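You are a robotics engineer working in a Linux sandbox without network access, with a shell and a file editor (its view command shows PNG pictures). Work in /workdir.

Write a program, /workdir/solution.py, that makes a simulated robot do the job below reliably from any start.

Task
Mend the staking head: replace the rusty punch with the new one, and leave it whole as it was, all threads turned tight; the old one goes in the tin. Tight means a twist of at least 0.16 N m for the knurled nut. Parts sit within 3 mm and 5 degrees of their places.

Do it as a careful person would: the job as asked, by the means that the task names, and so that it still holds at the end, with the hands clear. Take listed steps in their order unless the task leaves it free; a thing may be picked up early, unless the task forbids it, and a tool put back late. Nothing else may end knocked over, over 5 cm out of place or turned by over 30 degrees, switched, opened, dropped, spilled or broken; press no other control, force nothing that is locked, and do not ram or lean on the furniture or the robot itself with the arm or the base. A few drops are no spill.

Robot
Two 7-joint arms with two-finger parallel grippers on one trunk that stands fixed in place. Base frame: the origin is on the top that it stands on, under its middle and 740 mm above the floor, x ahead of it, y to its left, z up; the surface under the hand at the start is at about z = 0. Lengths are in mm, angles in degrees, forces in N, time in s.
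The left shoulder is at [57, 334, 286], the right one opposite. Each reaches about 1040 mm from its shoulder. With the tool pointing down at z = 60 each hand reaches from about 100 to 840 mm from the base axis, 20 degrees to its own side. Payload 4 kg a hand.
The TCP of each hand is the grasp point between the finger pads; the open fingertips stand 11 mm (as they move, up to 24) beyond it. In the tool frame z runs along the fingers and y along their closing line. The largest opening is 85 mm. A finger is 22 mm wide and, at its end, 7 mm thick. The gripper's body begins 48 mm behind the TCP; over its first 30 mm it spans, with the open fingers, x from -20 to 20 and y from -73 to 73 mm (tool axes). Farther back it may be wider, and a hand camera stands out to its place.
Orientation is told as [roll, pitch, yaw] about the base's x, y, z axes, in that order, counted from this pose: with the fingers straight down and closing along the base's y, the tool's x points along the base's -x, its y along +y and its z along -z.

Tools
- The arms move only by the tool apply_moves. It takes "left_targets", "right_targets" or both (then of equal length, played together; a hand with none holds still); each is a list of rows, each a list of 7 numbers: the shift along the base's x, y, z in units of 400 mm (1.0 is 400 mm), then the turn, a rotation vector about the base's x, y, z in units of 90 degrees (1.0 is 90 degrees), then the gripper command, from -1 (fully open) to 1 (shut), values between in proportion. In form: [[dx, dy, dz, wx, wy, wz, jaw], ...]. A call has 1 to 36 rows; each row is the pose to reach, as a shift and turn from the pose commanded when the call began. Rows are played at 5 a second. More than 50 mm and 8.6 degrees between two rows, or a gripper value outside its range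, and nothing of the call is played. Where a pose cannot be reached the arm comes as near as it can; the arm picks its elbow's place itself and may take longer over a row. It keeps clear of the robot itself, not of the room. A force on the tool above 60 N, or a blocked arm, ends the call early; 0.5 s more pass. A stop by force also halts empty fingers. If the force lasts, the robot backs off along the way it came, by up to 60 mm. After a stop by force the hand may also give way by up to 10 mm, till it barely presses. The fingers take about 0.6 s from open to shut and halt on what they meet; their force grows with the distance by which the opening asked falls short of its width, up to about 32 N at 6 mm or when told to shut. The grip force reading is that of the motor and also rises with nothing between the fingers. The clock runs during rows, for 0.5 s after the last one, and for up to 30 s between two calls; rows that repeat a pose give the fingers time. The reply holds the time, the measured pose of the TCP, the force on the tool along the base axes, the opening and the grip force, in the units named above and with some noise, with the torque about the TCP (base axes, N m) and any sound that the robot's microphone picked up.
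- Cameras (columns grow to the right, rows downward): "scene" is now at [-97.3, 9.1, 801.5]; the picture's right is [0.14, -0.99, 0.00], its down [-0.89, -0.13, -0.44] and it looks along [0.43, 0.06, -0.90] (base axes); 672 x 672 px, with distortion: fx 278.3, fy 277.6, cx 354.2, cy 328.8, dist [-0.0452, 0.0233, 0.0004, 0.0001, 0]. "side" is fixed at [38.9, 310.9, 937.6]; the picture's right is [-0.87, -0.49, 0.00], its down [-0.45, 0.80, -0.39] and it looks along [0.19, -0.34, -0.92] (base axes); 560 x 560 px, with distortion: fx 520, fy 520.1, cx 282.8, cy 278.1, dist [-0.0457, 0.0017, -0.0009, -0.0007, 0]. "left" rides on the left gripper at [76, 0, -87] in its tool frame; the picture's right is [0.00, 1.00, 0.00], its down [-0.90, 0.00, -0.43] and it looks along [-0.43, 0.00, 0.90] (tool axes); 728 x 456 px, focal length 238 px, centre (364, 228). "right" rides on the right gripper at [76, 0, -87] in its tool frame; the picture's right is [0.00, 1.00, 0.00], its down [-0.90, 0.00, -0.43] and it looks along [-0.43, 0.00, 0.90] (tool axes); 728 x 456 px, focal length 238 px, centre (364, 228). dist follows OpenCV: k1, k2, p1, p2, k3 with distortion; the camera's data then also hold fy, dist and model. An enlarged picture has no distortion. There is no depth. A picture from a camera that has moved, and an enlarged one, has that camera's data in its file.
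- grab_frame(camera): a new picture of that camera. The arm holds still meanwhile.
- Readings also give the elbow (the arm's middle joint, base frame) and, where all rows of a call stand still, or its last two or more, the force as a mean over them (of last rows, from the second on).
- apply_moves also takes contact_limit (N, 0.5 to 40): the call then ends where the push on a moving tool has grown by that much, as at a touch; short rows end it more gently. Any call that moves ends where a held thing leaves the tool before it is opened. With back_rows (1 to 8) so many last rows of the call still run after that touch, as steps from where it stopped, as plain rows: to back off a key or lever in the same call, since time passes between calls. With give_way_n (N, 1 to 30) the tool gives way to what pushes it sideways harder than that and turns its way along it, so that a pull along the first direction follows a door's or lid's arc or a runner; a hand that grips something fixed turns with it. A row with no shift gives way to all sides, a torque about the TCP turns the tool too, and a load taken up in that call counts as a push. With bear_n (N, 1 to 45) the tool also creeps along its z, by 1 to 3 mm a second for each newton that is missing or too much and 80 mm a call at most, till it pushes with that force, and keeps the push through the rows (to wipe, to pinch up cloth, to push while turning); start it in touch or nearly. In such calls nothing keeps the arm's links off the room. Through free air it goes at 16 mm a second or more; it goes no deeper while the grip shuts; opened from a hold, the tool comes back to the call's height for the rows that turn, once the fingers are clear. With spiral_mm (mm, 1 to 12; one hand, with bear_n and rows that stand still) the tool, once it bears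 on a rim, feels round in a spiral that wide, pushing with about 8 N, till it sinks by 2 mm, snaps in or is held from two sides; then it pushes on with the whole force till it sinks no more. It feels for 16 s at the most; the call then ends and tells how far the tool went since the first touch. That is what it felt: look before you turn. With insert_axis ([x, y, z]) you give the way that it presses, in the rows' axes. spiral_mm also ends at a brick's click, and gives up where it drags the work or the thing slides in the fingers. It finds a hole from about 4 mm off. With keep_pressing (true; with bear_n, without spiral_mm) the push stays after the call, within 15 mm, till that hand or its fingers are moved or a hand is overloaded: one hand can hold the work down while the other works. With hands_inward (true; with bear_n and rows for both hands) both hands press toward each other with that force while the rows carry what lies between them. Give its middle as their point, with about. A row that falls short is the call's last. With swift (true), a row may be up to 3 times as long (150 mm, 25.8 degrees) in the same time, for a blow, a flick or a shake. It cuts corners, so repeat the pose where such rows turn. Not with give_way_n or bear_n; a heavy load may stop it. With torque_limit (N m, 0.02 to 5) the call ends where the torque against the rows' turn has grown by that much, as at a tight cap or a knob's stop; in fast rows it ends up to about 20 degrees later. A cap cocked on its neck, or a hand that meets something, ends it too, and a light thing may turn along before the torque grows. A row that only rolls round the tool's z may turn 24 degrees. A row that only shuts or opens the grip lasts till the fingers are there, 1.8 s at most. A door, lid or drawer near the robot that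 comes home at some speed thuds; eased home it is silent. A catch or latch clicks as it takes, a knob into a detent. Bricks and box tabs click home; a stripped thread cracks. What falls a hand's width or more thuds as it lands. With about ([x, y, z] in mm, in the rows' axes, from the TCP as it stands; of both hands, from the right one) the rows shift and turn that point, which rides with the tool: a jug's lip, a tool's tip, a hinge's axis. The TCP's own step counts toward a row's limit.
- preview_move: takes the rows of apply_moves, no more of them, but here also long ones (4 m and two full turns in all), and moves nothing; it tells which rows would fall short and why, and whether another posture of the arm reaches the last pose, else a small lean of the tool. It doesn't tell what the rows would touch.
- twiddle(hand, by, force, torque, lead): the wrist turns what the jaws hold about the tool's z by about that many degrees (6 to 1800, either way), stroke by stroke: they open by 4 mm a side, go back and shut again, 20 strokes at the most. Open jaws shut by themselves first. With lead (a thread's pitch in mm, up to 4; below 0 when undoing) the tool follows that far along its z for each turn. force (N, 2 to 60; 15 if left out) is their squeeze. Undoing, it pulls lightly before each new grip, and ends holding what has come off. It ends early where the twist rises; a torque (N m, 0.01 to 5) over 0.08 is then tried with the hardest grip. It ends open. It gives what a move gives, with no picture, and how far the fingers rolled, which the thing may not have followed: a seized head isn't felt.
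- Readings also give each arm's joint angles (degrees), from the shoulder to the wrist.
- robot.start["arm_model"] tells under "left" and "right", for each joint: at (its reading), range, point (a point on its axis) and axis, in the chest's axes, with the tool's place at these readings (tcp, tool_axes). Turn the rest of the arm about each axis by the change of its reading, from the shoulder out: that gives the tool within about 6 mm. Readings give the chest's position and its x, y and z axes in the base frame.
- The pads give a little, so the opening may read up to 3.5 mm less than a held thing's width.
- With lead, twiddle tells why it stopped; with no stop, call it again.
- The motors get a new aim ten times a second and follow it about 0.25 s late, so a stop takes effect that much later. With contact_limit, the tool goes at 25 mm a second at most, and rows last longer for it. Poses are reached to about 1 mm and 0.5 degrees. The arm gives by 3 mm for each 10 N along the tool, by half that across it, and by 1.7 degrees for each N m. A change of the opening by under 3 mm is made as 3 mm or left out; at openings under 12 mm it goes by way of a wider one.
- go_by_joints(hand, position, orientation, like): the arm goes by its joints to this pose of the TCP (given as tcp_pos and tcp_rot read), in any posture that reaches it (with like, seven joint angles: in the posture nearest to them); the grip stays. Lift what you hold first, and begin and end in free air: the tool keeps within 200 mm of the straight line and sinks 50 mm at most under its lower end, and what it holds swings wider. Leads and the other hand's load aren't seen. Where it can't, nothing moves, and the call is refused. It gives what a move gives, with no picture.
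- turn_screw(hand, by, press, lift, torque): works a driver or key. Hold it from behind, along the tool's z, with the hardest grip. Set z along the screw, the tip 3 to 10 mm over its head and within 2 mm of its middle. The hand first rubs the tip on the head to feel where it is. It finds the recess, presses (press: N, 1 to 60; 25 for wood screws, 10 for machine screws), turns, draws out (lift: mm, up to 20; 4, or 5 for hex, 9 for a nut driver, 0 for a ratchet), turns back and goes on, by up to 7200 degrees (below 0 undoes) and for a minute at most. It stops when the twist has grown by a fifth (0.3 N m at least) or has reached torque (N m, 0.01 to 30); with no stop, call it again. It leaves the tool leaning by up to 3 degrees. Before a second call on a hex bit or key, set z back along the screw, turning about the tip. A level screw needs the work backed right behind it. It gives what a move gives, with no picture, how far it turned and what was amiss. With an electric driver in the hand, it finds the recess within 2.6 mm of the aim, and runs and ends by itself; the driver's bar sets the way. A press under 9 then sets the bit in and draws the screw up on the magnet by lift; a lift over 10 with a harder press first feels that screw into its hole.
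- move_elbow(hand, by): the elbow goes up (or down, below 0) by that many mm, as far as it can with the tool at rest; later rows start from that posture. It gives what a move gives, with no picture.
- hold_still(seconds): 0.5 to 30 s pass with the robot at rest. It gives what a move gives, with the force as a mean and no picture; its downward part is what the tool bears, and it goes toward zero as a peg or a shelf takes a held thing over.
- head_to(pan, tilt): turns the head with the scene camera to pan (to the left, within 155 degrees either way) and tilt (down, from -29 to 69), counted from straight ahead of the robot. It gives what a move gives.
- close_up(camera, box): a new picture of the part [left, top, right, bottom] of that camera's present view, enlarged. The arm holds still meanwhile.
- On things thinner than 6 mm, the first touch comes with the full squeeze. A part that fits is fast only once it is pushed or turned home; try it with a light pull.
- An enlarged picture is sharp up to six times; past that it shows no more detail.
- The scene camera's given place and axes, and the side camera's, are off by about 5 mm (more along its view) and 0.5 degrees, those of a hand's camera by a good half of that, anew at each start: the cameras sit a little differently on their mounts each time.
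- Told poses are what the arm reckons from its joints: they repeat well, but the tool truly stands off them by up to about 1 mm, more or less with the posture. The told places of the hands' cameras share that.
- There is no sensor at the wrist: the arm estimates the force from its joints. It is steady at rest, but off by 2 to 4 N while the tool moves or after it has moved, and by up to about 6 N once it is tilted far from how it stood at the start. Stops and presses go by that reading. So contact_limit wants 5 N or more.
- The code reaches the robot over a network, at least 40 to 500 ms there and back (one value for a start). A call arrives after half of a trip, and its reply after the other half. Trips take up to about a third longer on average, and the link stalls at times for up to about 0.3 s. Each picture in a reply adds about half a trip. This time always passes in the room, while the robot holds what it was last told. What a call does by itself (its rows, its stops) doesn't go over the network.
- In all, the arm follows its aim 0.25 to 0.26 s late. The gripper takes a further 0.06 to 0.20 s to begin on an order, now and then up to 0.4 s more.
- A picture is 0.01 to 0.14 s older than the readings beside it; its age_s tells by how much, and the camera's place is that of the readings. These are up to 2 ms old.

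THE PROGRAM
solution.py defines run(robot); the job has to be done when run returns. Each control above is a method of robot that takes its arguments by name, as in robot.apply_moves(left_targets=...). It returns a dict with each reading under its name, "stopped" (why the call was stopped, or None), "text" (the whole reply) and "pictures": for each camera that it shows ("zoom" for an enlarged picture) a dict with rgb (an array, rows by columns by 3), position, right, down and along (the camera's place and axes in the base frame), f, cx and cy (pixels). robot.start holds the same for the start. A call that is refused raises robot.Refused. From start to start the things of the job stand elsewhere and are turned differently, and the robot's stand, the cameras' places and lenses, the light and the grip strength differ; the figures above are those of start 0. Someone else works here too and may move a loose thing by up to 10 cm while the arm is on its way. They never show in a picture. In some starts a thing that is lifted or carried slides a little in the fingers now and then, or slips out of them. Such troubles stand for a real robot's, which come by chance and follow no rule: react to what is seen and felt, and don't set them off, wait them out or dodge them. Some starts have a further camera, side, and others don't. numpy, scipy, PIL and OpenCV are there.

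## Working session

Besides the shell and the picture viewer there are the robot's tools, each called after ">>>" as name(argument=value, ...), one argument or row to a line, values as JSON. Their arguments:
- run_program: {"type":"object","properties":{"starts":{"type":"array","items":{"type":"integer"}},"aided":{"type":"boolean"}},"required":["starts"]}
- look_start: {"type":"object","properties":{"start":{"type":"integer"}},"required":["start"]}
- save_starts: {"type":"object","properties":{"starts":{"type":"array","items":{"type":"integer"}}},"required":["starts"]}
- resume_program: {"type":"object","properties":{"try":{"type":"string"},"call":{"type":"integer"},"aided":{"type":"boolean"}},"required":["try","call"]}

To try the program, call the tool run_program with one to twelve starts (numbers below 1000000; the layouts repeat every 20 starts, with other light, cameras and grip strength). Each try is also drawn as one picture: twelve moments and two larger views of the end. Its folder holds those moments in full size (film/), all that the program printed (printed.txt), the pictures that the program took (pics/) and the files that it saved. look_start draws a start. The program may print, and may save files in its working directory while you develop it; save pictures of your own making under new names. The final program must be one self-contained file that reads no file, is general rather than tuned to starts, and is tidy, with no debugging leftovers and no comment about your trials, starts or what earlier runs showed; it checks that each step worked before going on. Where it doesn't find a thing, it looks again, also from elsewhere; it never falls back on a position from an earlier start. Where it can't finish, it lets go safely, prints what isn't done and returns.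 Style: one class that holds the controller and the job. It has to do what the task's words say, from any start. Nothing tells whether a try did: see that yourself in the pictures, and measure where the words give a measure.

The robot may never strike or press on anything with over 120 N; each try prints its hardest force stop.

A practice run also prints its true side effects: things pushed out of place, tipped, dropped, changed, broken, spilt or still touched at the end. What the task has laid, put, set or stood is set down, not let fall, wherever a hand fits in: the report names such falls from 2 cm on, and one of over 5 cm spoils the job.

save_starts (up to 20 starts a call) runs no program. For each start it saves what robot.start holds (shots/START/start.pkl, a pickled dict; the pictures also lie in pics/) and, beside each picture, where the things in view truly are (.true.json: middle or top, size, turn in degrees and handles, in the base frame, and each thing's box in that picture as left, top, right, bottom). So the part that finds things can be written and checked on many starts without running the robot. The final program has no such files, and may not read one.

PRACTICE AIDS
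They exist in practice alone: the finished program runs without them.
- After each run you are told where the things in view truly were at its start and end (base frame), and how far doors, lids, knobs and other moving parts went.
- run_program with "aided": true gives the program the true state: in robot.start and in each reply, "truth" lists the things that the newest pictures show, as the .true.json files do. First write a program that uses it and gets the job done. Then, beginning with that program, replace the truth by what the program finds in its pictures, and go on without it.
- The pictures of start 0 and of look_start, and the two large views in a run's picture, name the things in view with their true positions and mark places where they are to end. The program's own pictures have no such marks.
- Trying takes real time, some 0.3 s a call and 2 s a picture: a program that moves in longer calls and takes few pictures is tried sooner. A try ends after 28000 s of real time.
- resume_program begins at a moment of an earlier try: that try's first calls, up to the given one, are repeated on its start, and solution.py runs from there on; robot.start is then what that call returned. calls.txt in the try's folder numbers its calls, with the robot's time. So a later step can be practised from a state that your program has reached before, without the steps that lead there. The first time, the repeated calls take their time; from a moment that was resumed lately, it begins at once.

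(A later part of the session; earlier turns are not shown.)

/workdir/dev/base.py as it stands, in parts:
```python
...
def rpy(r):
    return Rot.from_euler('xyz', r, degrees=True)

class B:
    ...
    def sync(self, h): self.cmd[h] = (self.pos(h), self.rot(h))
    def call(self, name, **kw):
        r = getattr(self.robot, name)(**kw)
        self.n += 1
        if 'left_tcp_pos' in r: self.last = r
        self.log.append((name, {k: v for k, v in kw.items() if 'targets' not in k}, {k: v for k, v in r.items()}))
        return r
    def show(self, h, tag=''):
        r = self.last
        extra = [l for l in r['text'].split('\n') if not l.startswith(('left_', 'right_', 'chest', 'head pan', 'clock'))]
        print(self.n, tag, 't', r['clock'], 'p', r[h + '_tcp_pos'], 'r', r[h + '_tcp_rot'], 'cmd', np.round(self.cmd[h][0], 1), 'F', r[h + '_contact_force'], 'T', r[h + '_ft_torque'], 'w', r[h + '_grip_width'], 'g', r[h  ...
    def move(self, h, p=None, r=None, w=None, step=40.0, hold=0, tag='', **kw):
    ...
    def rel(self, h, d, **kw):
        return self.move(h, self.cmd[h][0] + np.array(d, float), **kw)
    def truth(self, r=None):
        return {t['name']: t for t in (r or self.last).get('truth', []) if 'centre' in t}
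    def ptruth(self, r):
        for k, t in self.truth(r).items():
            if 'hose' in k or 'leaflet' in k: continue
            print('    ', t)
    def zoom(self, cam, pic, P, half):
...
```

```bash
cd /workdir; cat runs/003_start0/printed.txt | cut -c1-330 | head -60; ls runs/003_start0/pics
```

```text
1  t 1.8 p [276.1, 8.1, 299.5] r [-0.1, 0.0, 0.0] cmd [277.   8. 300.] F [1.0, 0.8, 0.4] T [-0.06, 0.06, -0.13] w 85.2 g 0.1 J [35.5, 15.9, -28.7, 91.4, 7.9, 74.8, 114.7] stop None ["right joints allow a turn about the tool's z of: [300.0, -110.0]"]
clock: 1.8
left_tcp_pos: [403.2, 220.7, 290.5]
left_tcp_rot: [0.0, 0.1, 0.1]
left_contact_force: [0.1, -0.1, 0.0]
left_ft_torque: [0.02, 0.01, -0.02]
left_grip_width: 85.2
left_grasp_force: 0.1
left_joint angles: [-38.3, 30.2, -84.5, 98.7, 30.6, 79.8, 128.5]
left_elbow: [215.0, 465.9, 652.8]
right_tcp_pos: [276.1, 8.1, 299.5]
right_tcp_rot: [-0.1, 0.0, 0.0]
right_contact_force: [1.0, 0.8, 0.4]
right_ft_torque: [-0.06, 0.06, -0.13]
right_grip_width: 85.2
right_grasp_force: 0.1
right_joint angles: [35.5, 15.9, -28.7, 91.4, 7.9, 74.8, 114.7]
right_elbow: [154.9, -270.0, 691.0]
right joints allow a turn about the tool's z of: [300.0, -110.0]
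chest position: [-0.0, -0.0, 285.7]
chest axes: [[1.0, 0.0, 0.0], [0.0, 1.0, 0.0], [0.0, 0.0, 1.0]]
head pan, tilt: [8.3, 64.2] []
2  t 3.1 p [277.2, 7.8, 189.8] r [0.0, 0.0, 0.0] cmd [277.   8. 190.] F [0.2, 0.6, -0.8] T [-0.07, 0.16, -0.09] w 85.2 g 0.0 J [36.8, 22.9, -27.6, 104.3, 12.5, 55.9, 110.4] stop None ["right joints allow a turn about the tool's z of: [350.0, -120.0]"]
taken ['stopped', 'text', 'taken', 'truth', 'pictures']
4  t 4.5 p [277.1, 8.2, 129.2] r [-0.1, 0.1, 0.0] cmd [277.   8. 130.] F [-0.7, 0.2, 0.2] T [0.1, -0.08, -0.13] w 70.0 g 0.1 J [39.9, 28.3, -23.9, 109.3, 15.5, 45.7, 107.8] stop None ["right joints allow a turn about the tool's z of: [350.0, -120.0]"]
6 grip t 6.5 p [276.9, 8.5, 129.8] r [0.0, 0.0, 0.0] cmd [277.   8. 130.] F [-0.6, 0.5, 0.3] T [0.06, -0.08, -0.16] w 43.9 g 31.8 J [39.9, 28.1, -23.9, 109.4, 15.5, 45.6, 107.8] stop None ["right joints allow a turn about the tool's z of: [350.0, -120.0]"]
7  t 7.7 p [276.9, 8.5, 129.8] r [0.1, 0.0, 0.0] cmd [277.   8. 130.] F [-0.6, 0.3, 0.3] T [0.07, -0.07, -0.17] w 43.9 g 31.7 J [39.8, 28.1, -23.9, 109.5, 15.5, 45.5, 107.8] stop None []
8 pull t 9.2 p [276.9, 8.5, 129.8] r [0.1, 0.0, -0.1] cmd [277.   8. 132.] F [-0.2, 1.3, -6.0] T [0.1, -0.09, -0.21] w 43.9 g 31.9 J [39.8, 28.1, -23.9, 109.5, 15.5, 45.5, 107.8] stop None ["right joints allow a turn about the tool's z of: [350.0, -120.0]"]
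9 pull t 10.7 p [277.2, 8.5, 134.0] r [0.0, 0.0, 0.0] cmd [277.   8. 134.] F [-0.8, 0.4, -1.1] T [-0.09, -0.09, -0.26] w 43.9 g 31.4 J [39.7, 27.7, -24.1, 109.1, 15.3, 46.2, 108.0] stop None ["right joints allow a turn about the tool's z of: [350.0, -120.0]", 'heard: pop']
10 pull t 12.2 p [277.0, 8.4, 135.8] r [0.0, 0.0, 0.0] cmd [277.   8. 136.] F [-0.8, 0.0, -1.3] T [-0.03, -0.16, -0.34] w 43.9 g 31.7 J [39.6, 27.6, -24.2, 109.0, 15.2, 46.6, 108.1] stop None ["right joints allow a turn about the tool's z of: [350.0, -120.0]"]
11 pull t 13.6 p [277.1, 8.2, 137.8] r [0.0, 0.0, 0.0] cmd [277.   8. 138.] F [-0.6, -0.4, -1.6] T [0.06, -0.07, -0.34] w 43.9 g 31.1 J [39.5, 27.3, -24.3, 108.9, 15.0, 46.9, 108.2] stop None ["right joints allow a turn about the tool's z of: [350.0, -120.0]"]
12 pull t 15.1 p [276.8, 7.8, 139.7] r [0.0, 0.0, 0.0] cmd [277.   8. 140.] F [-0.1, 0.2, -1.4] T [-0.11, -0.05, -0.39] w 43.9 g 31.4 J [39.4, 27.1, -24.5, 108.8, 14.9, 47.2, 108.3] stop None ["right joints allow a turn about the tool's z of: [350.0, -120.0]"]
13 pull t 16.6 p [276.7, 7.5, 141.7] r [0.0, 0.0, 0.0] cmd [277.   8. 142.] F [0.1, 0.5, -1.4] T [-0.16, -0.02, -0.24] w 43.9 g 31.7 J [39.3, 26.9, -24.6, 108.7, 14.8, 47.5, 108.4] stop None ["right joints allow a turn about the tool's z of: [350.0, -120.0]"]
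14 pull t 21.3 p [277.4, 8.0, 231.8] r [0.0, 0.0, 0.0] cmd [277.   8. 232.] F [-1.2, 0.7, -0.3] T [-0.15, -0.17, -0.17] w 43.9 g 31.4 J [36.1, 19.6, -27.9, 100.0, 10.2, 62.9, 112.7] stop None ["right joints allow a turn about the tool's z of: [310.0, -120.0]"]
     {'name': 'staking head', 'centre': [277.0, 8.0, 52.0], 'size': [120.0, 120.0, 104.0], 'yaw': -124.0, 'tilt': 0, 'foot_top_z': [0.0, 104.0]}
     {'name': 'new punch', 'centre': [216.0, -196.0, 30.0], 'size': [10.0, 10.0, 48.0], 'yaw': -114.0, 'tilt': 0, 'foot_top_z': [6.0, 54.0]}
     {'name': 'knurled nut', 'centre': [277.0, 8.0, 115.0], 'size': [30.0, 30.0, 36.0], 'yaw': -124.0, 'tilt': 0, 'foot_top_z': [97.0, 133.0]}
     {'name': 'guard cap', 'centre': [277.0, 8.0, 210.0], 'size': [45.0, 45.0, 84.0], 'yaw': -123.0, 'tilt': 0, 'foot_top_z': [168.0, 252.0]}
     {'name': 'punch block', 'centre': [209.0, -193.0, 8.0], 'size': [70.0, 60.0, 16.0], 'yaw': -114.0, 'tilt': 0, 'foot_top_z': [0.0, 16.0]}
     {'name': 'tin', 'centre': [183.0, 233.0, 13.0], 'size': [130.0, 100.0, 25.0], 'yaw': -87.0, 'tilt': 0, 'foot_top_z': [0.0, 25.0]}
     {'name': 'staking head', 'centre': [277.0, 8.0, 52.0], 'size': [120.0, 120.0, 104.0], 'yaw': -124.0, 'tilt': 0, 'foot_top_z': [0.0, 104.0]}
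     {'name': 'new punch', 'centre': [216.0, -196.0, 30.0], 'size': [10.0, 10.0, 48.0], 'yaw': -114.0, 'tilt': 0, 'foot_top_z': [6.0, 54.0]}
     {'name': 'knurled nut', 'centre': [277.0, 8.0, 115.0], 'size': [30.0, 30.0, 36.0], 'yaw': -124.0, 'tilt': 0, 'foot_top_z': [97.0, 133.0]}
     {'name': 'guard cap', 'centre': [277.0, 8.0, 210.0], 'size': [45.0, 45.0, 84.0], 'yaw': -123.0, 'tilt': 0, 'foot_top_z': [168.0, 252.0]}
     {'name': 'punch block', 'centre': [209.0, -193.0, 8.0], 'size': [70.0, 60.0, 16.0], 'yaw': -114.0, 'tilt': 0, 'foot_top_z': [0.0, 16.0]}
     {'name': 'tin', 'centre': [183.0, 233.0, 13.0], 'size': [130.0, 100.0, 25.0], 'yaw': -87.0, 'tilt': 0, 'foot_top_z': [0.0, 25.0]}
000_left.json
000_left.png
000_right.json
000_right.png
000_scene.json
000_scene.png
000_side.json
000_side.png
003_right.json
003_right.png
005_right.json
005_right.png
018_right.json
018_right.png
019_scene.json
019_scene.png
020_zoom.json
020_zoom.png
```

```bash
cd /workdir; cat runs/003_start0/calls.txt; cat > dev/mont.py <<'EOF'
import sys
from PIL import Image, ImageDraw
out=sys.argv[1]; cols=int(sys.argv[2]); sc=float(sys.argv[3]); fs=sys.argv[4:]
ims=[Image.open(f).convert('RGB') for f in fs]
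ims=[i.resize((int(i.width*sc),int(i.height*sc)),Image.LANCZOS) for i in ims]
w=max(i.width for i in ims); h=max(i.height for i in ims)
rows=(len(ims)+cols-1)//cols
M=Image.new('RGB',(w*cols,h*rows))
for k,(i,f) in enumerate(zip(ims,fs)):
    ImageDraw.Draw(i).text((3,3),'/'.join(f.split('/')[-3::2]),fill=(255,0,255))
    M.paste(i,((k%cols)*w,(k//cols)*h))
M.save(out)
EOF
cd runs/003_start0/pics; python3 /workdir/dev/mont.py /tmp/m.png 2 1 003_right.png 005_right.png 018_right.png 020_zoom.png
```

```text
1 1.8 s apply_moves
2 3.1 s apply_moves
3 3.3 s grab_frame
4 4.5 s apply_moves
5 4.7 s grab_frame
6 6.5 s apply_moves
7 7.7 s hold_still
8 9.2 s apply_moves
9 10.7 s apply_moves
10 12.2 s apply_moves
11 13.6 s apply_moves
12 15.1 s apply_moves
13 16.6 s apply_moves
14 21.3 s apply_moves
15 21.5 s grab_frame
16 21.8 s grab_frame
17 22.1 s close_up
```

View /tmp/m.png

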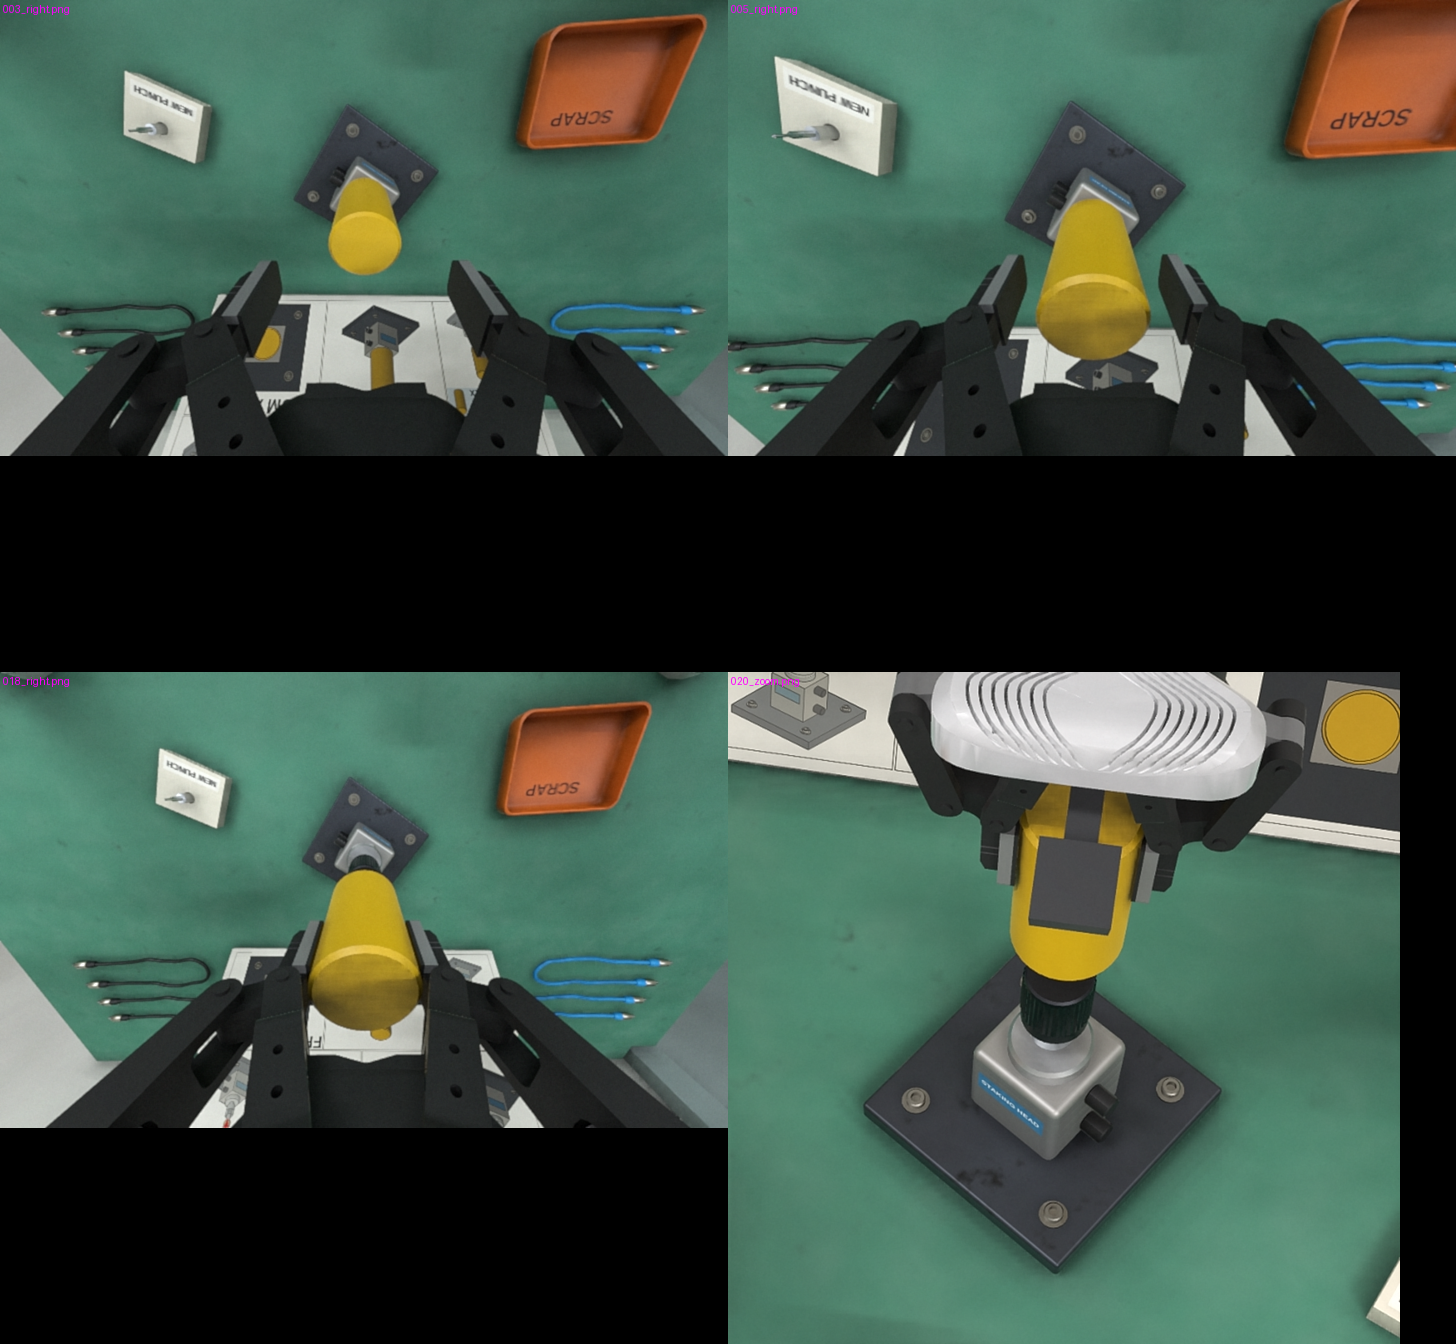

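```bash
cd /workdir; cat > dev/e2.py <<'EOF'
def run(robot):
    b = B(robot)
    c = np.array([277., 8., 0])
    h = 'right'
    b.move(h, [330, -130, 232])
    b.move(h, [330, -130, 72])
    b.move(h, [330, -130, 58], step=2, contact_limit=6, tag='down')
    b.move(h, w=70, hold=1)
    b.move(h, [330, -130, 200])
    # left hand as a side viewer
    b.move('left', [277, 200, 250], [0, 0, -90])
    R = Rot.from_euler('x', -50, degrees=True) * rpy([0, 0, -90])
    b.move('left', [277, 120, 130], R)
    r = b.call('grab_frame', camera='left'); b.ptruth(r)
    pl = r['pictures']['left']
    b.zoom('left', pl, [277, 8, 110], 60)
    b.move('left', [277, 170, 130], R)
    b.move(h, [c[0], c[1], 180], w=50)
    r = b.call('grab_frame', camera=h)
    b.zoom(h, r['pictures'][h], [277, 8, 120], 50)
    b.move(h, [c[0], c[1], 120], w=50)
    r = b.call('grab_frame', camera=h)
    r = b.call('twiddle', hand=h, by=-360, force=30, torque=0.6, lead=-1.5); b.sync(h); b.show(h, 'tw')
    r = b.call('grab_frame', camera='left'); b.ptruth(r)
    b.zoom('left', r['pictures']['left'], [277, 8, 110], 45)
EOF
cat dev/base.py dev/e2.py > solution.py
```

```text
(no output)
```

>>> resume_program(
  try="runs/003_start0",
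  call=14,
  aided=true,
)

```text
start 0: the program ran to its end; ended at 80 s after 18 calls; force stops 0; side effects: none; picture: runs/004_start0/film.png
truly, at the start (base frame, mm): staking head middle [277.0, 8.0, 52.0], turned -124.0 degrees; new punch middle [216.0, -196.0, 30.0], turned -114.0 degrees; guard cap middle [277.0, 8.0, 108.0], turned -124.0 degrees; tin top [183.0, 233.0, 4.0], turned -87.0 degrees; staking head leaflet middle [540.0, 4.0, 133.0], turned -91.0 degrees; blue air hose middle [493.0, 390.0, 4.0]; tin middle [183.0, 233.0, 13.0], turned -87.0 degrees; blue hose plug middle [471.0, 502.0, 7.0], turned 180.0 degrees; punch block middle [209.0, -193.0, 8.0], turned -114.0 degrees; blue hose plug middle [515.0, 502.0, 7.0], turned -180.0 degrees; blue hose plug middle [557.0, 502.0, 7.0], turned -180.0 degrees
truly, at the end (base frame, mm): staking head middle [277.0, 8.0, 52.0], turned -124.0 degrees; new punch middle [216.0, -196.0, 30.0], turned -114.0 degrees; brass collar middle [277.0, 8.0, 124.0], turned -124.0 degrees; knurled nut middle [277.0, 8.0, 117.0], turned -123.0 degrees; guard cap middle [329.0, -130.0, 42.0], turned -123.0 degrees; rusty punch middle [277.0, 8.0, 118.0], turned -124.0 degrees; tin top [183.0, 233.0, 4.0], turned -87.0 degrees; tin middle [183.0, 233.0, 13.0], turned -87.0 degrees; punch block middle [209.0, -193.0, 8.0], turned -114.0 degrees; staking head leaflet middle [540.0, 4.0, 133.0], turned -91.0 degrees; blue air hose middle [493.0, 390.0, 4.0]; blue hose plug middle [471.0, 502.0, 7.0], turned 180.0 degrees; blue hose plug middle [515.0, 502.0, 7.0], turned -180.0 degrees; black air hose middle [493.0, -345.0, 4.0]
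 'size': [45.0, 45.0, 84.0], 'yaw': -123.0, 'tilt': 0, 'foot_top_z': [0.0, 84.0]}
     {'name': 'tin', 'centre': [183.0, 233.0, 13.0], 'size': [130.0, 100.0, 25.0], 'yaw': -87.0, 'tilt': 0, 'foot_top_z': [0.0, 25.0]}
     {'name': 'punch block', 'centre': [209.0, -193.0, 8.0], 'size': [70.0, 60.0, 16.0], 'yaw': -114.0, 'tilt': 0, 'foot_top_z': [0.0, 16.0]}
10  t 37.5 p [278.1, 180.3, 146.4] r [0.1, -43.5, -90.0] cmd [277. 170. 130.] F [-1.4, -0.6, 0.0] T [-0.18, -0.11, 0.26] w 85.2 g 0.1 J [-51.7, 100.3, -125.2, 144.0, 69.9, 75.3, 175.4] stop None ["left joints allow a turn about the tool's z of: [20.0, -360.0]"]
11  t 39.0 p [277.2, 8.3, 179.2] r [-0.2, 0.0, 0.0] cmd [277.   8. 180.] F [-0.8, -1.3, 0.4] T [0.19, -0.08, -0.14] w 49.9 g 0.0 J [37.7, 23.7, -26.6, 105.2, 13.0, 54.3, 110.0] stop None ["right joints allow a turn about the tool's z of: [350.0, -120.0]"]
14  t 40.7 p [277.4, 8.0, 120.2] r [0.0, 0.0, 0.1] cmd [277.   8. 120.] F [-0.8, 0.5, 0.8] T [-0.11, -0.03, -0.08] w 49.9 g 0.0 J [39.5, 29.3, -24.6, 110.0, 17.0, 44.2, 106.5] stop None ["right joints allow a turn about the tool's z of: [350.0, -120.0]"]
16 tw t 79.6 p [275.9, 8.2, 121.8] r [-0.3, -0.2, -0.3] cmd [275.9   8.2 121.8] F [0.0, -0.3, -0.5] T [0.07, 0.01, -0.12] w 44.9 g 0.1 J [26.7, 34.7, -45.0, 109.4, 32.4, 49.5, 91.1] stop None ['fingers rolled: -360.0', 'strokes: 4']
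     {'name': 'staking head', 'centre': [277.0, 8.0, 52.0], 'size': [120.0, 120.0, 104.0], 'yaw': -124.0, 'tilt': 0, 'foot_top_z': [0.0, 104.0]}
     {'name': 'new punch', 'centre': [216.0, -196.0, 30.0], 'size': [10.0, 10.0, 48.0], 'yaw': -114.0, 'tilt': 0, 'foot_top_z': [6.0, 54.0]}
     {'name': 'brass collar', 'centre': [277.0, 8.0, 124.0], 'size': [15.0, 15.0, 11.0], 'yaw': -124.0, 'tilt': 0, 'foot_top_z': [118.0, 129.0]}
     {'name': 'knurled nut', 'centre': [277.0, 8.0, 117.0], 'size': [30.0, 30.0, 36.0], 'yaw': -123.0, 'tilt': 0, 'foot_top_z': [99.0, 135.0]}
     {'name': 'guard cap', 'centre': [329.0, -130.0, 42.0], 'size': [45.0, 45.0, 84.0], 'yaw': -123.0, 'tilt': 0, 'foot_top_z': [0.0, 84.0]}
     {'name': 'rusty punch', 'centre': [277.0, 8.0, 118.0], 'size': [10.0, 10.0, 48.0], 'yaw': -124.0, 'tilt': 0, 'foot_top_z': [94.0, 142.0]}
     {'name': 'tin', 'centre': [183.0, 233.0, 13.0], 'size': [130.0, 100.0, 25.0], 'yaw': -87.0, 'tilt': 0, 'foot_top_z': [0.0, 25.0]}
     {'name': 'punch block', 'centre': [209.0, -193.0, 8.0], 'size': [70.0, 60.0, 16.0], 'yaw': -114.0, 'tilt': 0, 'foot_top_z': [0.0, 16.0]}
```

```bash
cd /workdir; cat runs/004_start0/printed.txt | cut -c1-330 | grep -v name; ls runs/004_start0/pics; cd runs/004_start0/pics;  python3 /workdir/dev/mont.py /tmp/m.png 2 1 $(ls *.png | grep -v '^000' | tail -7)
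```

```text
1  t 22.8 p [329.4, -130.3, 232.1] r [0.1, 0.0, 0.0] cmd [ 330. -130.  232.] F [-0.1, 0.1, -0.6] T [-0.07, 0.03, 0.04] w 43.9 g 31.9 J [14.8, 10.4, -24.9, 111.1, 5.0, 59.6, 138.1] stop None ["right joints allow a turn about the tool's z of: [320.0, -40.0]"]
2  t 24.3 p [328.8, -130.0, 72.4] r [0.0, 0.0, 0.1] cmd [ 330. -130.   72.] F [-1.5, -0.1, 0.2] T [0.02, -0.17, -0.08] w 43.9 g 31.8 J [23.4, 28.3, -17.3, 125.2, 17.1, 28.6, 126.3] stop None ["right joints allow a turn about the tool's z of: [360.0, -100.0]"]
3 down t 26.4 p [329.3, -130.2, 63.9] r [0.0, 0.0, 0.0] cmd [ 330. -130.   58.] F [-1.0, 0.5, 0.8] T [-0.1, -0.02, 0.05] w 43.9 g 31.1 J [23.9, 29.6, -16.5, 125.6, 18.0, 27.0, 125.5] stop stopped in row 7 (right hand): the force on the tool changed by as much as was asked; the commanded pose now lies on the row's line, as far al
4  t 27.7 p [329.3, -130.1, 63.8] r [0.0, 0.0, 0.0] cmd [ 329.3 -130.2   63.9] F [-0.7, 0.6, 0.4] T [-0.11, -0.02, 0.05] w 70.0 g 0.1 J [23.9, 29.6, -16.5, 125.6, 18.0, 27.0, 125.5] stop None ["right joints allow a turn about the tool's z of: [360.0, -100.0]"]
5  t 29.2 p [330.0, -130.1, 200.8] r [0.1, -0.2, 0.0] cmd [ 330. -130.  200.] F [-0.7, 0.4, -1.2] T [-0.07, -0.08, -0.3] w 70.0 g 0.1 J [14.4, 13.3, -26.2, 114.7, 7.3, 53.4, 135.7] stop None ["right joints allow a turn about the tool's z of: [330.0, -110.0]"]
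6  t 32.3 p [277.1, 199.6, 249.5] r [0.4, -0.2, -90.0] cmd [277. 200. 250.] F [1.7, 0.5, 1.0] T [-0.28, 0.3, 0.19] w 85.2 g 0.0 J [-27.3, 55.8, -121.3, 120.2, 45.7, 95.0, 165.1] stop None ["left joints allow a turn about the tool's z of: [30.0, -360.0]"]
7  t 35.4 p [277.7, 131.0, 146.1] r [0.1, -43.3, -90.1] cmd [277. 120. 130.] F [-1.8, -0.8, -0.1] T [-0.1, -0.19, 0.21] w 85.2 g 0.1 J [-52.1, 73.0, -98.8, 145.1, 76.6, 37.9, 175.2] stop None ['left hand out of reach, approached as far as the arm can: row 7 (row 7: joint 4, 7 at its end (1 is at the shoulder); short by 20.0 mm a
10  t 37.5 p [278.1, 180.3, 146.4] r [0.1, -43.5, -90.0] cmd [277. 170. 130.] F [-1.4, -0.6, 0.0] T [-0.18, -0.11, 0.26] w 85.2 g 0.1 J [-51.7, 100.3, -125.2, 144.0, 69.9, 75.3, 175.4] stop None ["left joints allow a turn about the tool's z of: [20.0, -360.0]"]
11  t 39.0 p [277.2, 8.3, 179.2] r [-0.2, 0.0, 0.0] cmd [277.   8. 180.] F [-0.8, -1.3, 0.4] T [0.19, -0.08, -0.14] w 49.9 g 0.0 J [37.7, 23.7, -26.6, 105.2, 13.0, 54.3, 110.0] stop None ["right joints allow a turn about the tool's z of: [350.0, -120.0]"]
14  t 40.7 p [277.4, 8.0, 120.2] r [0.0, 0.0, 0.1] cmd [277.   8. 120.] F [-0.8, 0.5, 0.8] T [-0.11, -0.03, -0.08] w 49.9 g 0.0 J [39.5, 29.3, -24.6, 110.0, 17.0, 44.2, 106.5] stop None ["right joints allow a turn about the tool's z of: [350.0, -120.0]"]
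16 tw t 79.6 p [275.9, 8.2, 121.8] r [-0.3, -0.2, -0.3] cmd [275.9   8.2 121.8] F [0.0, -0.3, -0.5] T [0.07, 0.01, -0.12] w 44.9 g 0.1 J [26.7, 34.7, -45.0, 109.4, 32.4, 49.5, 91.1] stop None ['fingers rolled: -360.0', 'strokes: 4']
028_left.json
028_left.png
029_zoom.json
029_zoom.png
033_right.json
033_right.png
034_zoom.json
034_zoom.png
036_right.json
036_right.png
039_left.json
039_left.png
040_zoom.json
040_zoom.png
```

View /tmp/m.png

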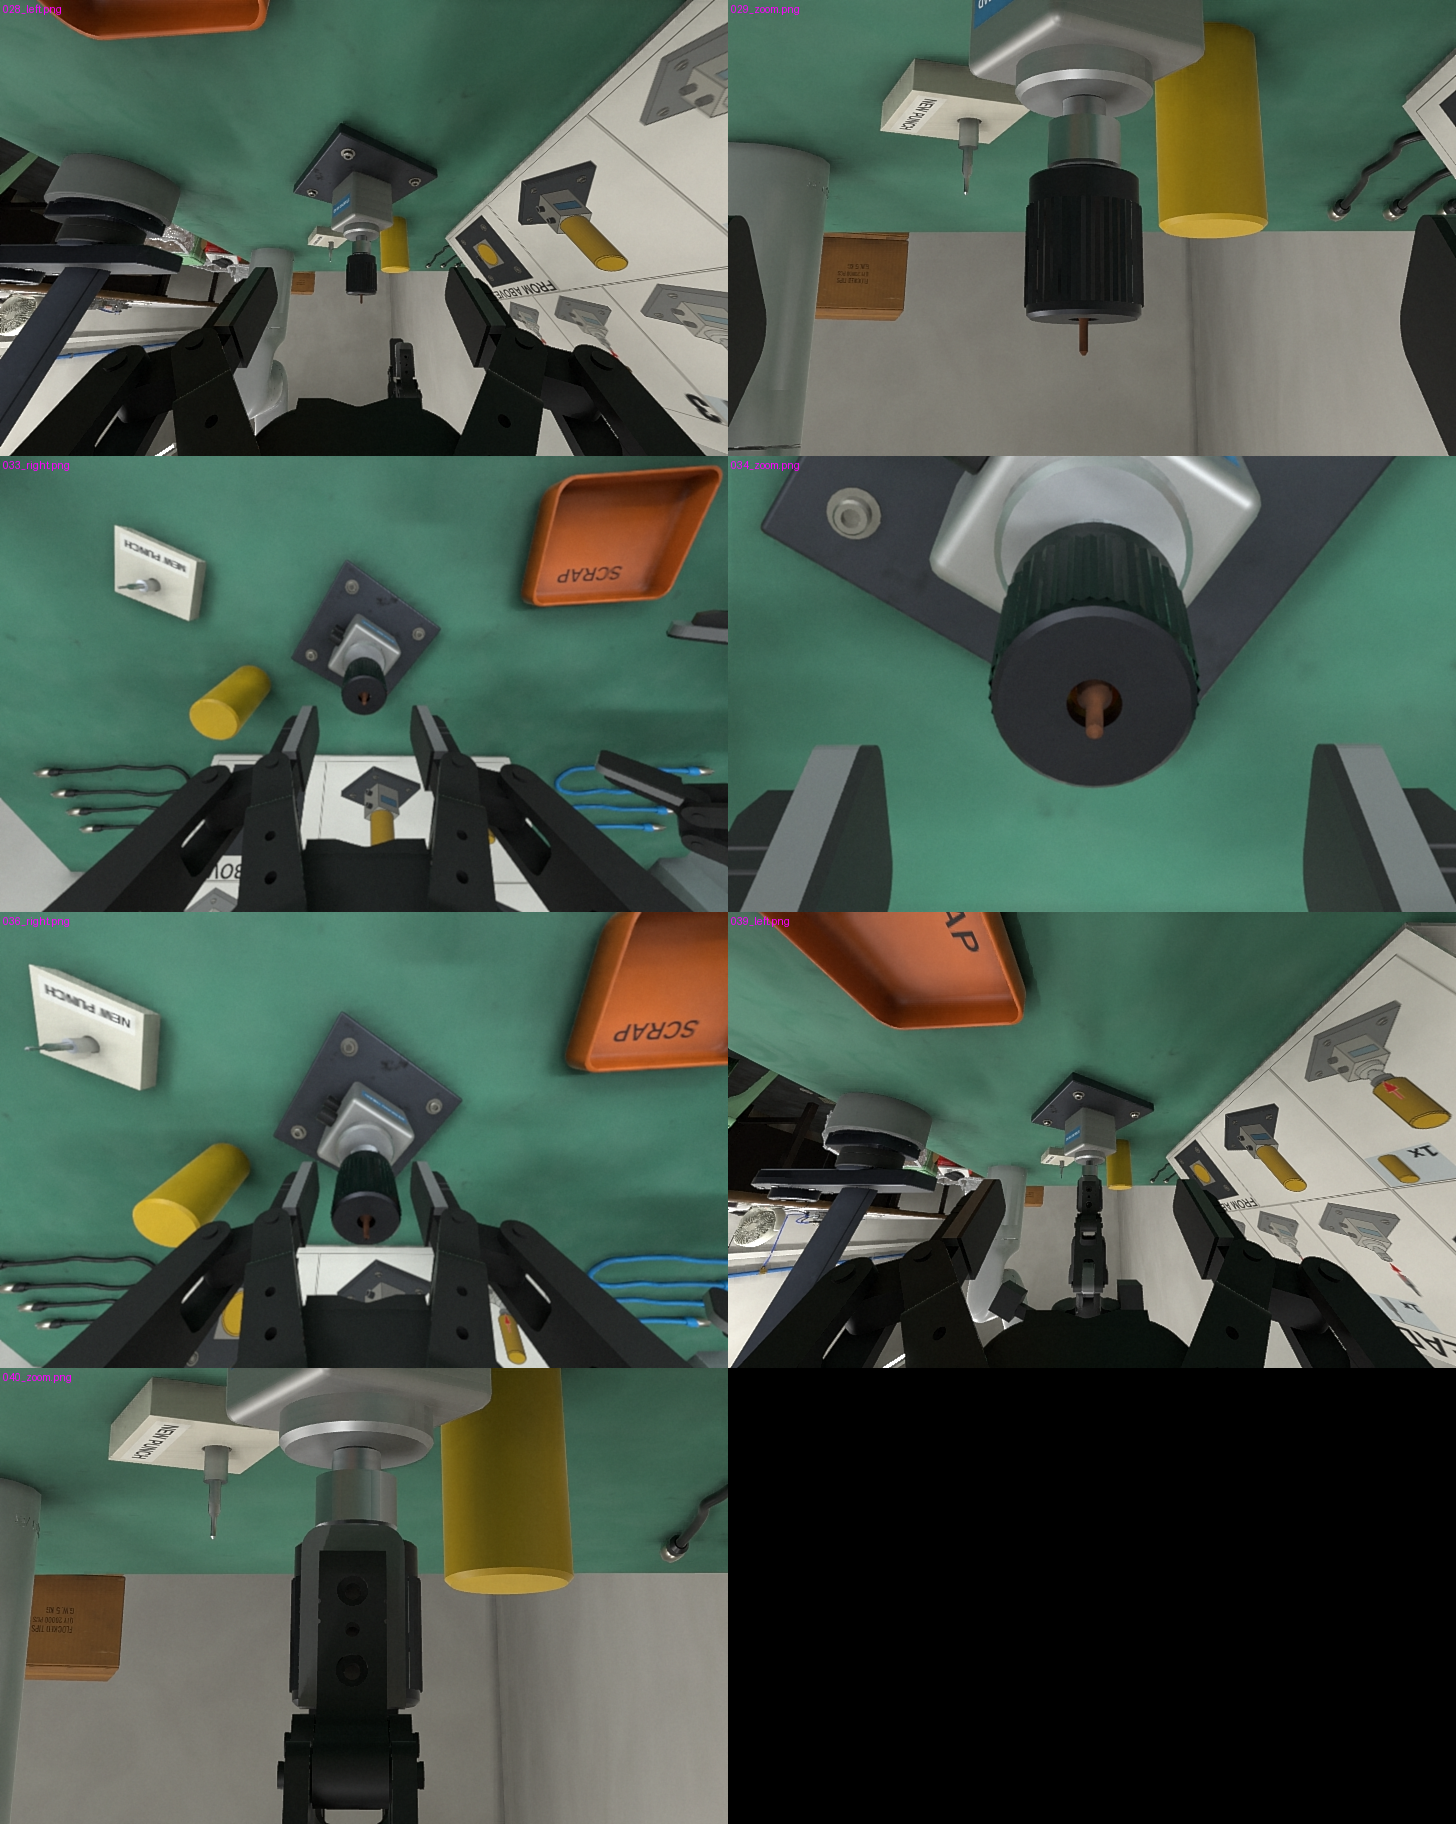

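```bash
cd /workdir; cat runs/004_start0/calls.txt | tail -6; cat > dev/e3.py <<'EOF'
def run(robot):
    b = B(robot)
    c = np.array([277., 8., 0])
    h = 'right'
    b.jaw['left'] = -1
    for k in range(5):
        r = b.call('twiddle', hand=h, by=-360, force=30, torque=0.6, lead=-1.5); b.sync(h); b.show(h, 'tw')
        q = b.call('grab_frame', camera='left'); print(b.truth(q).get('knurled nut'))
        if r['right_grasp_force'] > 5: break
    b.jaw[h] = 1
    b.rel(h, [0, 0, 50], step=3, contact_limit=10)
    r = b.call('grab_frame', camera='left'); b.ptruth(r)
    b.zoom('left', r['pictures']['left'], [277, 8, 125], 45)
    r = b.call('grab_frame', camera=h)
    b.zoom(h, r['pictures'][h], [277, 8, 135], 60)
EOF
cat dev/base.py dev/e3.py > solution.py
```

```text
27 39.5 s close_up
28 40.7 s apply_moves
29 40.9 s grab_frame
30 79.6 s twiddle
31 79.8 s grab_frame
32 80.0 s close_up
```

>>> resume_program(
  try="runs/004_start0",
  call=30,
  aided=true,
)

```text
start 0: the program ran to its end; ended at 184 s after 11 calls; force stops 0; side effects: punch nut is still touched; picture: runs/005_start0/film.png
truly, at the start (base frame, mm): staking head middle [277.0, 8.0, 52.0], turned -124.0 degrees; new punch middle [216.0, -196.0, 30.0], turned -114.0 degrees; guard cap middle [277.0, 8.0, 108.0], turned -124.0 degrees; tin top [183.0, 233.0, 4.0], turned -87.0 degrees; staking head leaflet middle [540.0, 4.0, 133.0], turned -91.0 degrees; blue air hose middle [493.0, 390.0, 4.0]; tin middle [183.0, 233.0, 13.0], turned -87.0 degrees; blue hose plug middle [471.0, 502.0, 7.0], turned 180.0 degrees; punch block middle [209.0, -193.0, 8.0], turned -114.0 degrees; blue hose plug middle [515.0, 502.0, 7.0], turned -180.0 degrees; blue hose plug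 middle [557.0, 502.0, 7.0], turned -180.0 degrees
truly, at the end (base frame, mm): staking head middle [277.0, 8.0, 52.0], turned -124.0 degrees; new punch middle [216.0, -196.0, 30.0], turned -114.0 degrees; brass collar middle [277.0, 8.0, 124.0], turned -124.0 degrees; knurled nut middle [277.0, 8.0, 175.0], turned 160.0 degrees; guard cap middle [329.0, -130.0, 42.0], turned -123.0 degrees; rusty punch middle [277.0, 8.0, 118.0], turned -124.0 degrees; tin top [183.0, 233.0, 4.0], turned -87.0 degrees; tin middle [183.0, 233.0, 13.0], turned -87.0 degrees; punch block middle [209.0, -193.0, 8.0], turned -114.0 degrees; staking head leaflet middle [540.0, 4.0, 133.0], turned -91.0 degrees; blue air hose middle [493.0, 390.0, 4.0]; blue hose plug middle [471.0, 502.0, 7.0], turned 180.0 degrees; black air hose middle [493.0, -345.0, 4.0]
.22, -0.27] w 44.4 g 0.0 J [24.7, 35.7, -48.4, 109.5, 35.0, 50.5, 89.0] stop None ['fingers rolled: -360.0', 'strokes: 4']
{'name': 'knurled nut', 'centre': [277.0, 8.0, 118.0], 'size': [30.0, 30.0, 36.0], 'yaw': -121.0, 'tilt': 0, 'foot_top_z': [100.0, 136.0]}
3 tw t 156.4 p [276.8, 8.0, 126.4] r [0.4, -0.7, 0.1] cmd [276.8   8.  126.4] F [0.6, -0.7, 0.4] T [-0.01, 0.07, 0.04] w 44.4 g 0.0 J [24.2, 35.2, -48.9, 109.8, 35.1, 50.3, 89.0] stop None ['fingers rolled: -360.0', 'strokes: 4']
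{'name': 'knurled nut', 'centre': [277.0, 8.0, 120.0], 'size': [30.0, 30.0, 36.0], 'yaw': -120.0, 'tilt': 0, 'foot_top_z': [102.0, 138.0]}
5 tw t 178.5 p [276.6, 7.7, 130.8] r [-0.8, -0.2, 100.1] cmd [276.6   7.7 130.8] F [0.4, 0.8, -1.6] T [-0.12, 0.01, -0.09] w 28.8 g 31.7 J [12.9, 51.1, -76.4, 109.3, 55.7, 67.6, 169.5] stop it has come off its thread and is still held ['fingers rolled: -280.0', 'strokes: 3', 'stopped: it has come off its thread and is still held']
{'name': 'knurled nut', 'centre': [277.0, 8.0, 125.0], 'size': [30.0, 30.0, 36.0], 'yaw': 160.0, 'tilt': 1, 'foot_top_z': [106.0, 143.0]}
7  t 182.9 p [276.8, 7.7, 181.0] r [-0.7, -0.3, 100.1] cmd [276.6   7.7 180.8] F [-0.3, -0.4, -1.2] T [0.03, -0.01, -0.09] w 28.8 g 32.2 J [10.3, 51.3, -85.9, 105.1, 53.7, 77.4, 170.1] stop None ["right joints allow a turn about the tool's z of: [360.0, -20.0]"]
     {'name': 'staking head', 'centre': [277.0, 8.0, 52.0], 'size': [120.0, 120.0, 104.0], 'yaw': -124.0, 'tilt': 0, 'foot_top_z': [0.0, 104.0]}
     {'name': 'new punch', 'centre': [216.0, -196.0, 30.0], 'size': [10.0, 10.0, 48.0], 'yaw': -114.0, 'tilt': 0, 'foot_top_z': [6.0, 54.0]}
     {'name': 'brass collar', 'centre': [277.0, 8.0, 124.0], 'size': [15.0, 15.0, 11.0], 'yaw': -124.0, 'tilt': 0, 'foot_top_z': [118.0, 129.0]}
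     {'name': 'knurled nut', 'centre': [277.0, 8.0, 175.0], 'size': [30.0, 30.0, 36.0], 'yaw': 160.0, 'tilt': 1, 'foot_top_z': [157.0, 194.0]}
     {'name': 'guard cap', 'centre': [329.0, -130.0, 42.0], 'size': [45.0, 45.0, 84.0], 'yaw': -123.0, 'tilt': 0, 'foot_top_z': [0.0, 84.0]}
     {'name': 'rusty punch', 'centre': [277.0, 8.0, 118.0], 'size': [10.0, 10.0, 48.0], 'yaw': -124.0, 'tilt': 0, 'foot_top_z': [94.0, 142.0]}
     {'name': 'tin', 'centre': [183.0, 233.0, 13.0], 'size': [130.0, 100.0, 25.0], 'yaw': -87.0, 'tilt': 0, 'foot_top_z': [0.0, 25.0]}
     {'name': 'punch block', 'centre': [209.0, -193.0, 8.0], 'size': [70.0, 60.0, 16.0], 'yaw': -114.0, 'tilt': 0, 'foot_top_z': [0.0, 16.0]}
```

```bash
cd /workdir; cat runs/005_start0/calls.txt | tail -12; cd runs/005_start0/pics;  python3 /workdir/dev/mont.py /tmp/m.png 2 1 $(ls *.png | grep -v '^000' | tail -4)
```

```text
30 79.6 s twiddle
31 117.6 s twiddle
32 117.8 s grab_frame
33 156.4 s twiddle
34 156.6 s grab_frame
35 178.5 s twiddle
36 178.7 s grab_frame
37 182.9 s apply_moves
38 183.2 s grab_frame
39 183.5 s close_up
40 183.8 s grab_frame
41 184.1 s close_up
```

View /tmp/m.png

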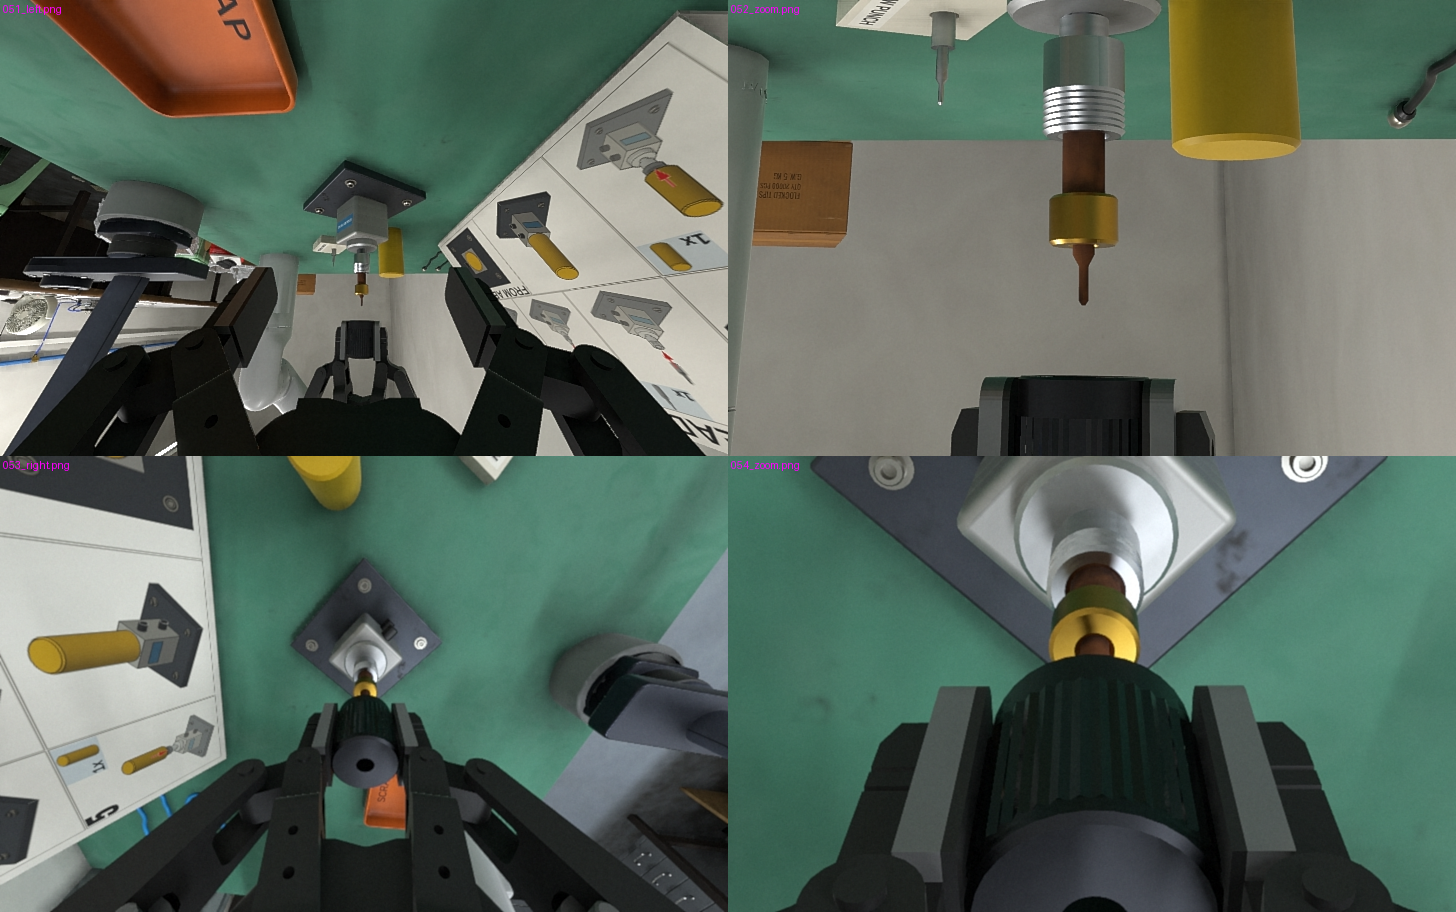

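```bash
cd /workdir; cat > dev/e4.py <<'EOF'
def run(robot):
    b = B(robot)
    c = np.array([277., 8., 0])
    h = 'right'
    b.jaw['left'] = -1
    def side(z=120, half=45):
        r = b.call('grab_frame', camera='left')
        b.zoom('left', r['pictures']['left'], [277, 8, z], half)
        for k in ('brass collar', 'knurled nut', 'rusty punch', 'new punch'): print('     ', b.truth(r).get(k))
    def own(P, half=45):
        r = b.call('grab_frame', camera=h)
        b.zoom(h, r['pictures'][h], P, half)
        return r
    b.move(h, [277, 8, 200], [0, 0, 0])
    b.move(h, [200, -90, 200])
    b.move(h, [200, -90, 35])
    b.move(h, [200, -90, 18], step=2, contact_limit=6, tag='down')
    b.move(h, w=50, hold=1)
    b.move(h, [200, -90, 190])
    b.move(h, [277, 8, 175], w=30)
    own([277, 8, 125])
    b.move(h, [277, 8, 144], w=30)
    own([277, 8, 125])
    b.move(h, w=0, hold=1)
    own([277, 8, 125])
    b.rel(h, [0, 0, 35], step=3, contact_limit=10)
    own([277, 8, 150]); side(130)
    b.move(h, [350, -40, 179])
    b.move(h, [360, -60, 40])
    b.move(h, [360, -60, 20], step=2, contact_limit=6, tag='down')
    b.move(h, w=30, hold=1)
    r = own([360, -60, 6]); b.ptruth(r)
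    b.move(h, [360, -60, 190])
    b.move(h, [277, 8, 180], w=25)
    own([277, 8, 120])
    b.move(h, [277, 8, 131], w=25)
    b.move(h, w=0, hold=1)
    own([277, 8, 120])
    b.rel(h, [0, 0, 25], step=2, contact_limit=20)
    own([277, 8, 120]); side(115)
EOF
cat dev/base.py dev/e4.py > solution.py
```

```text
(no output)
```

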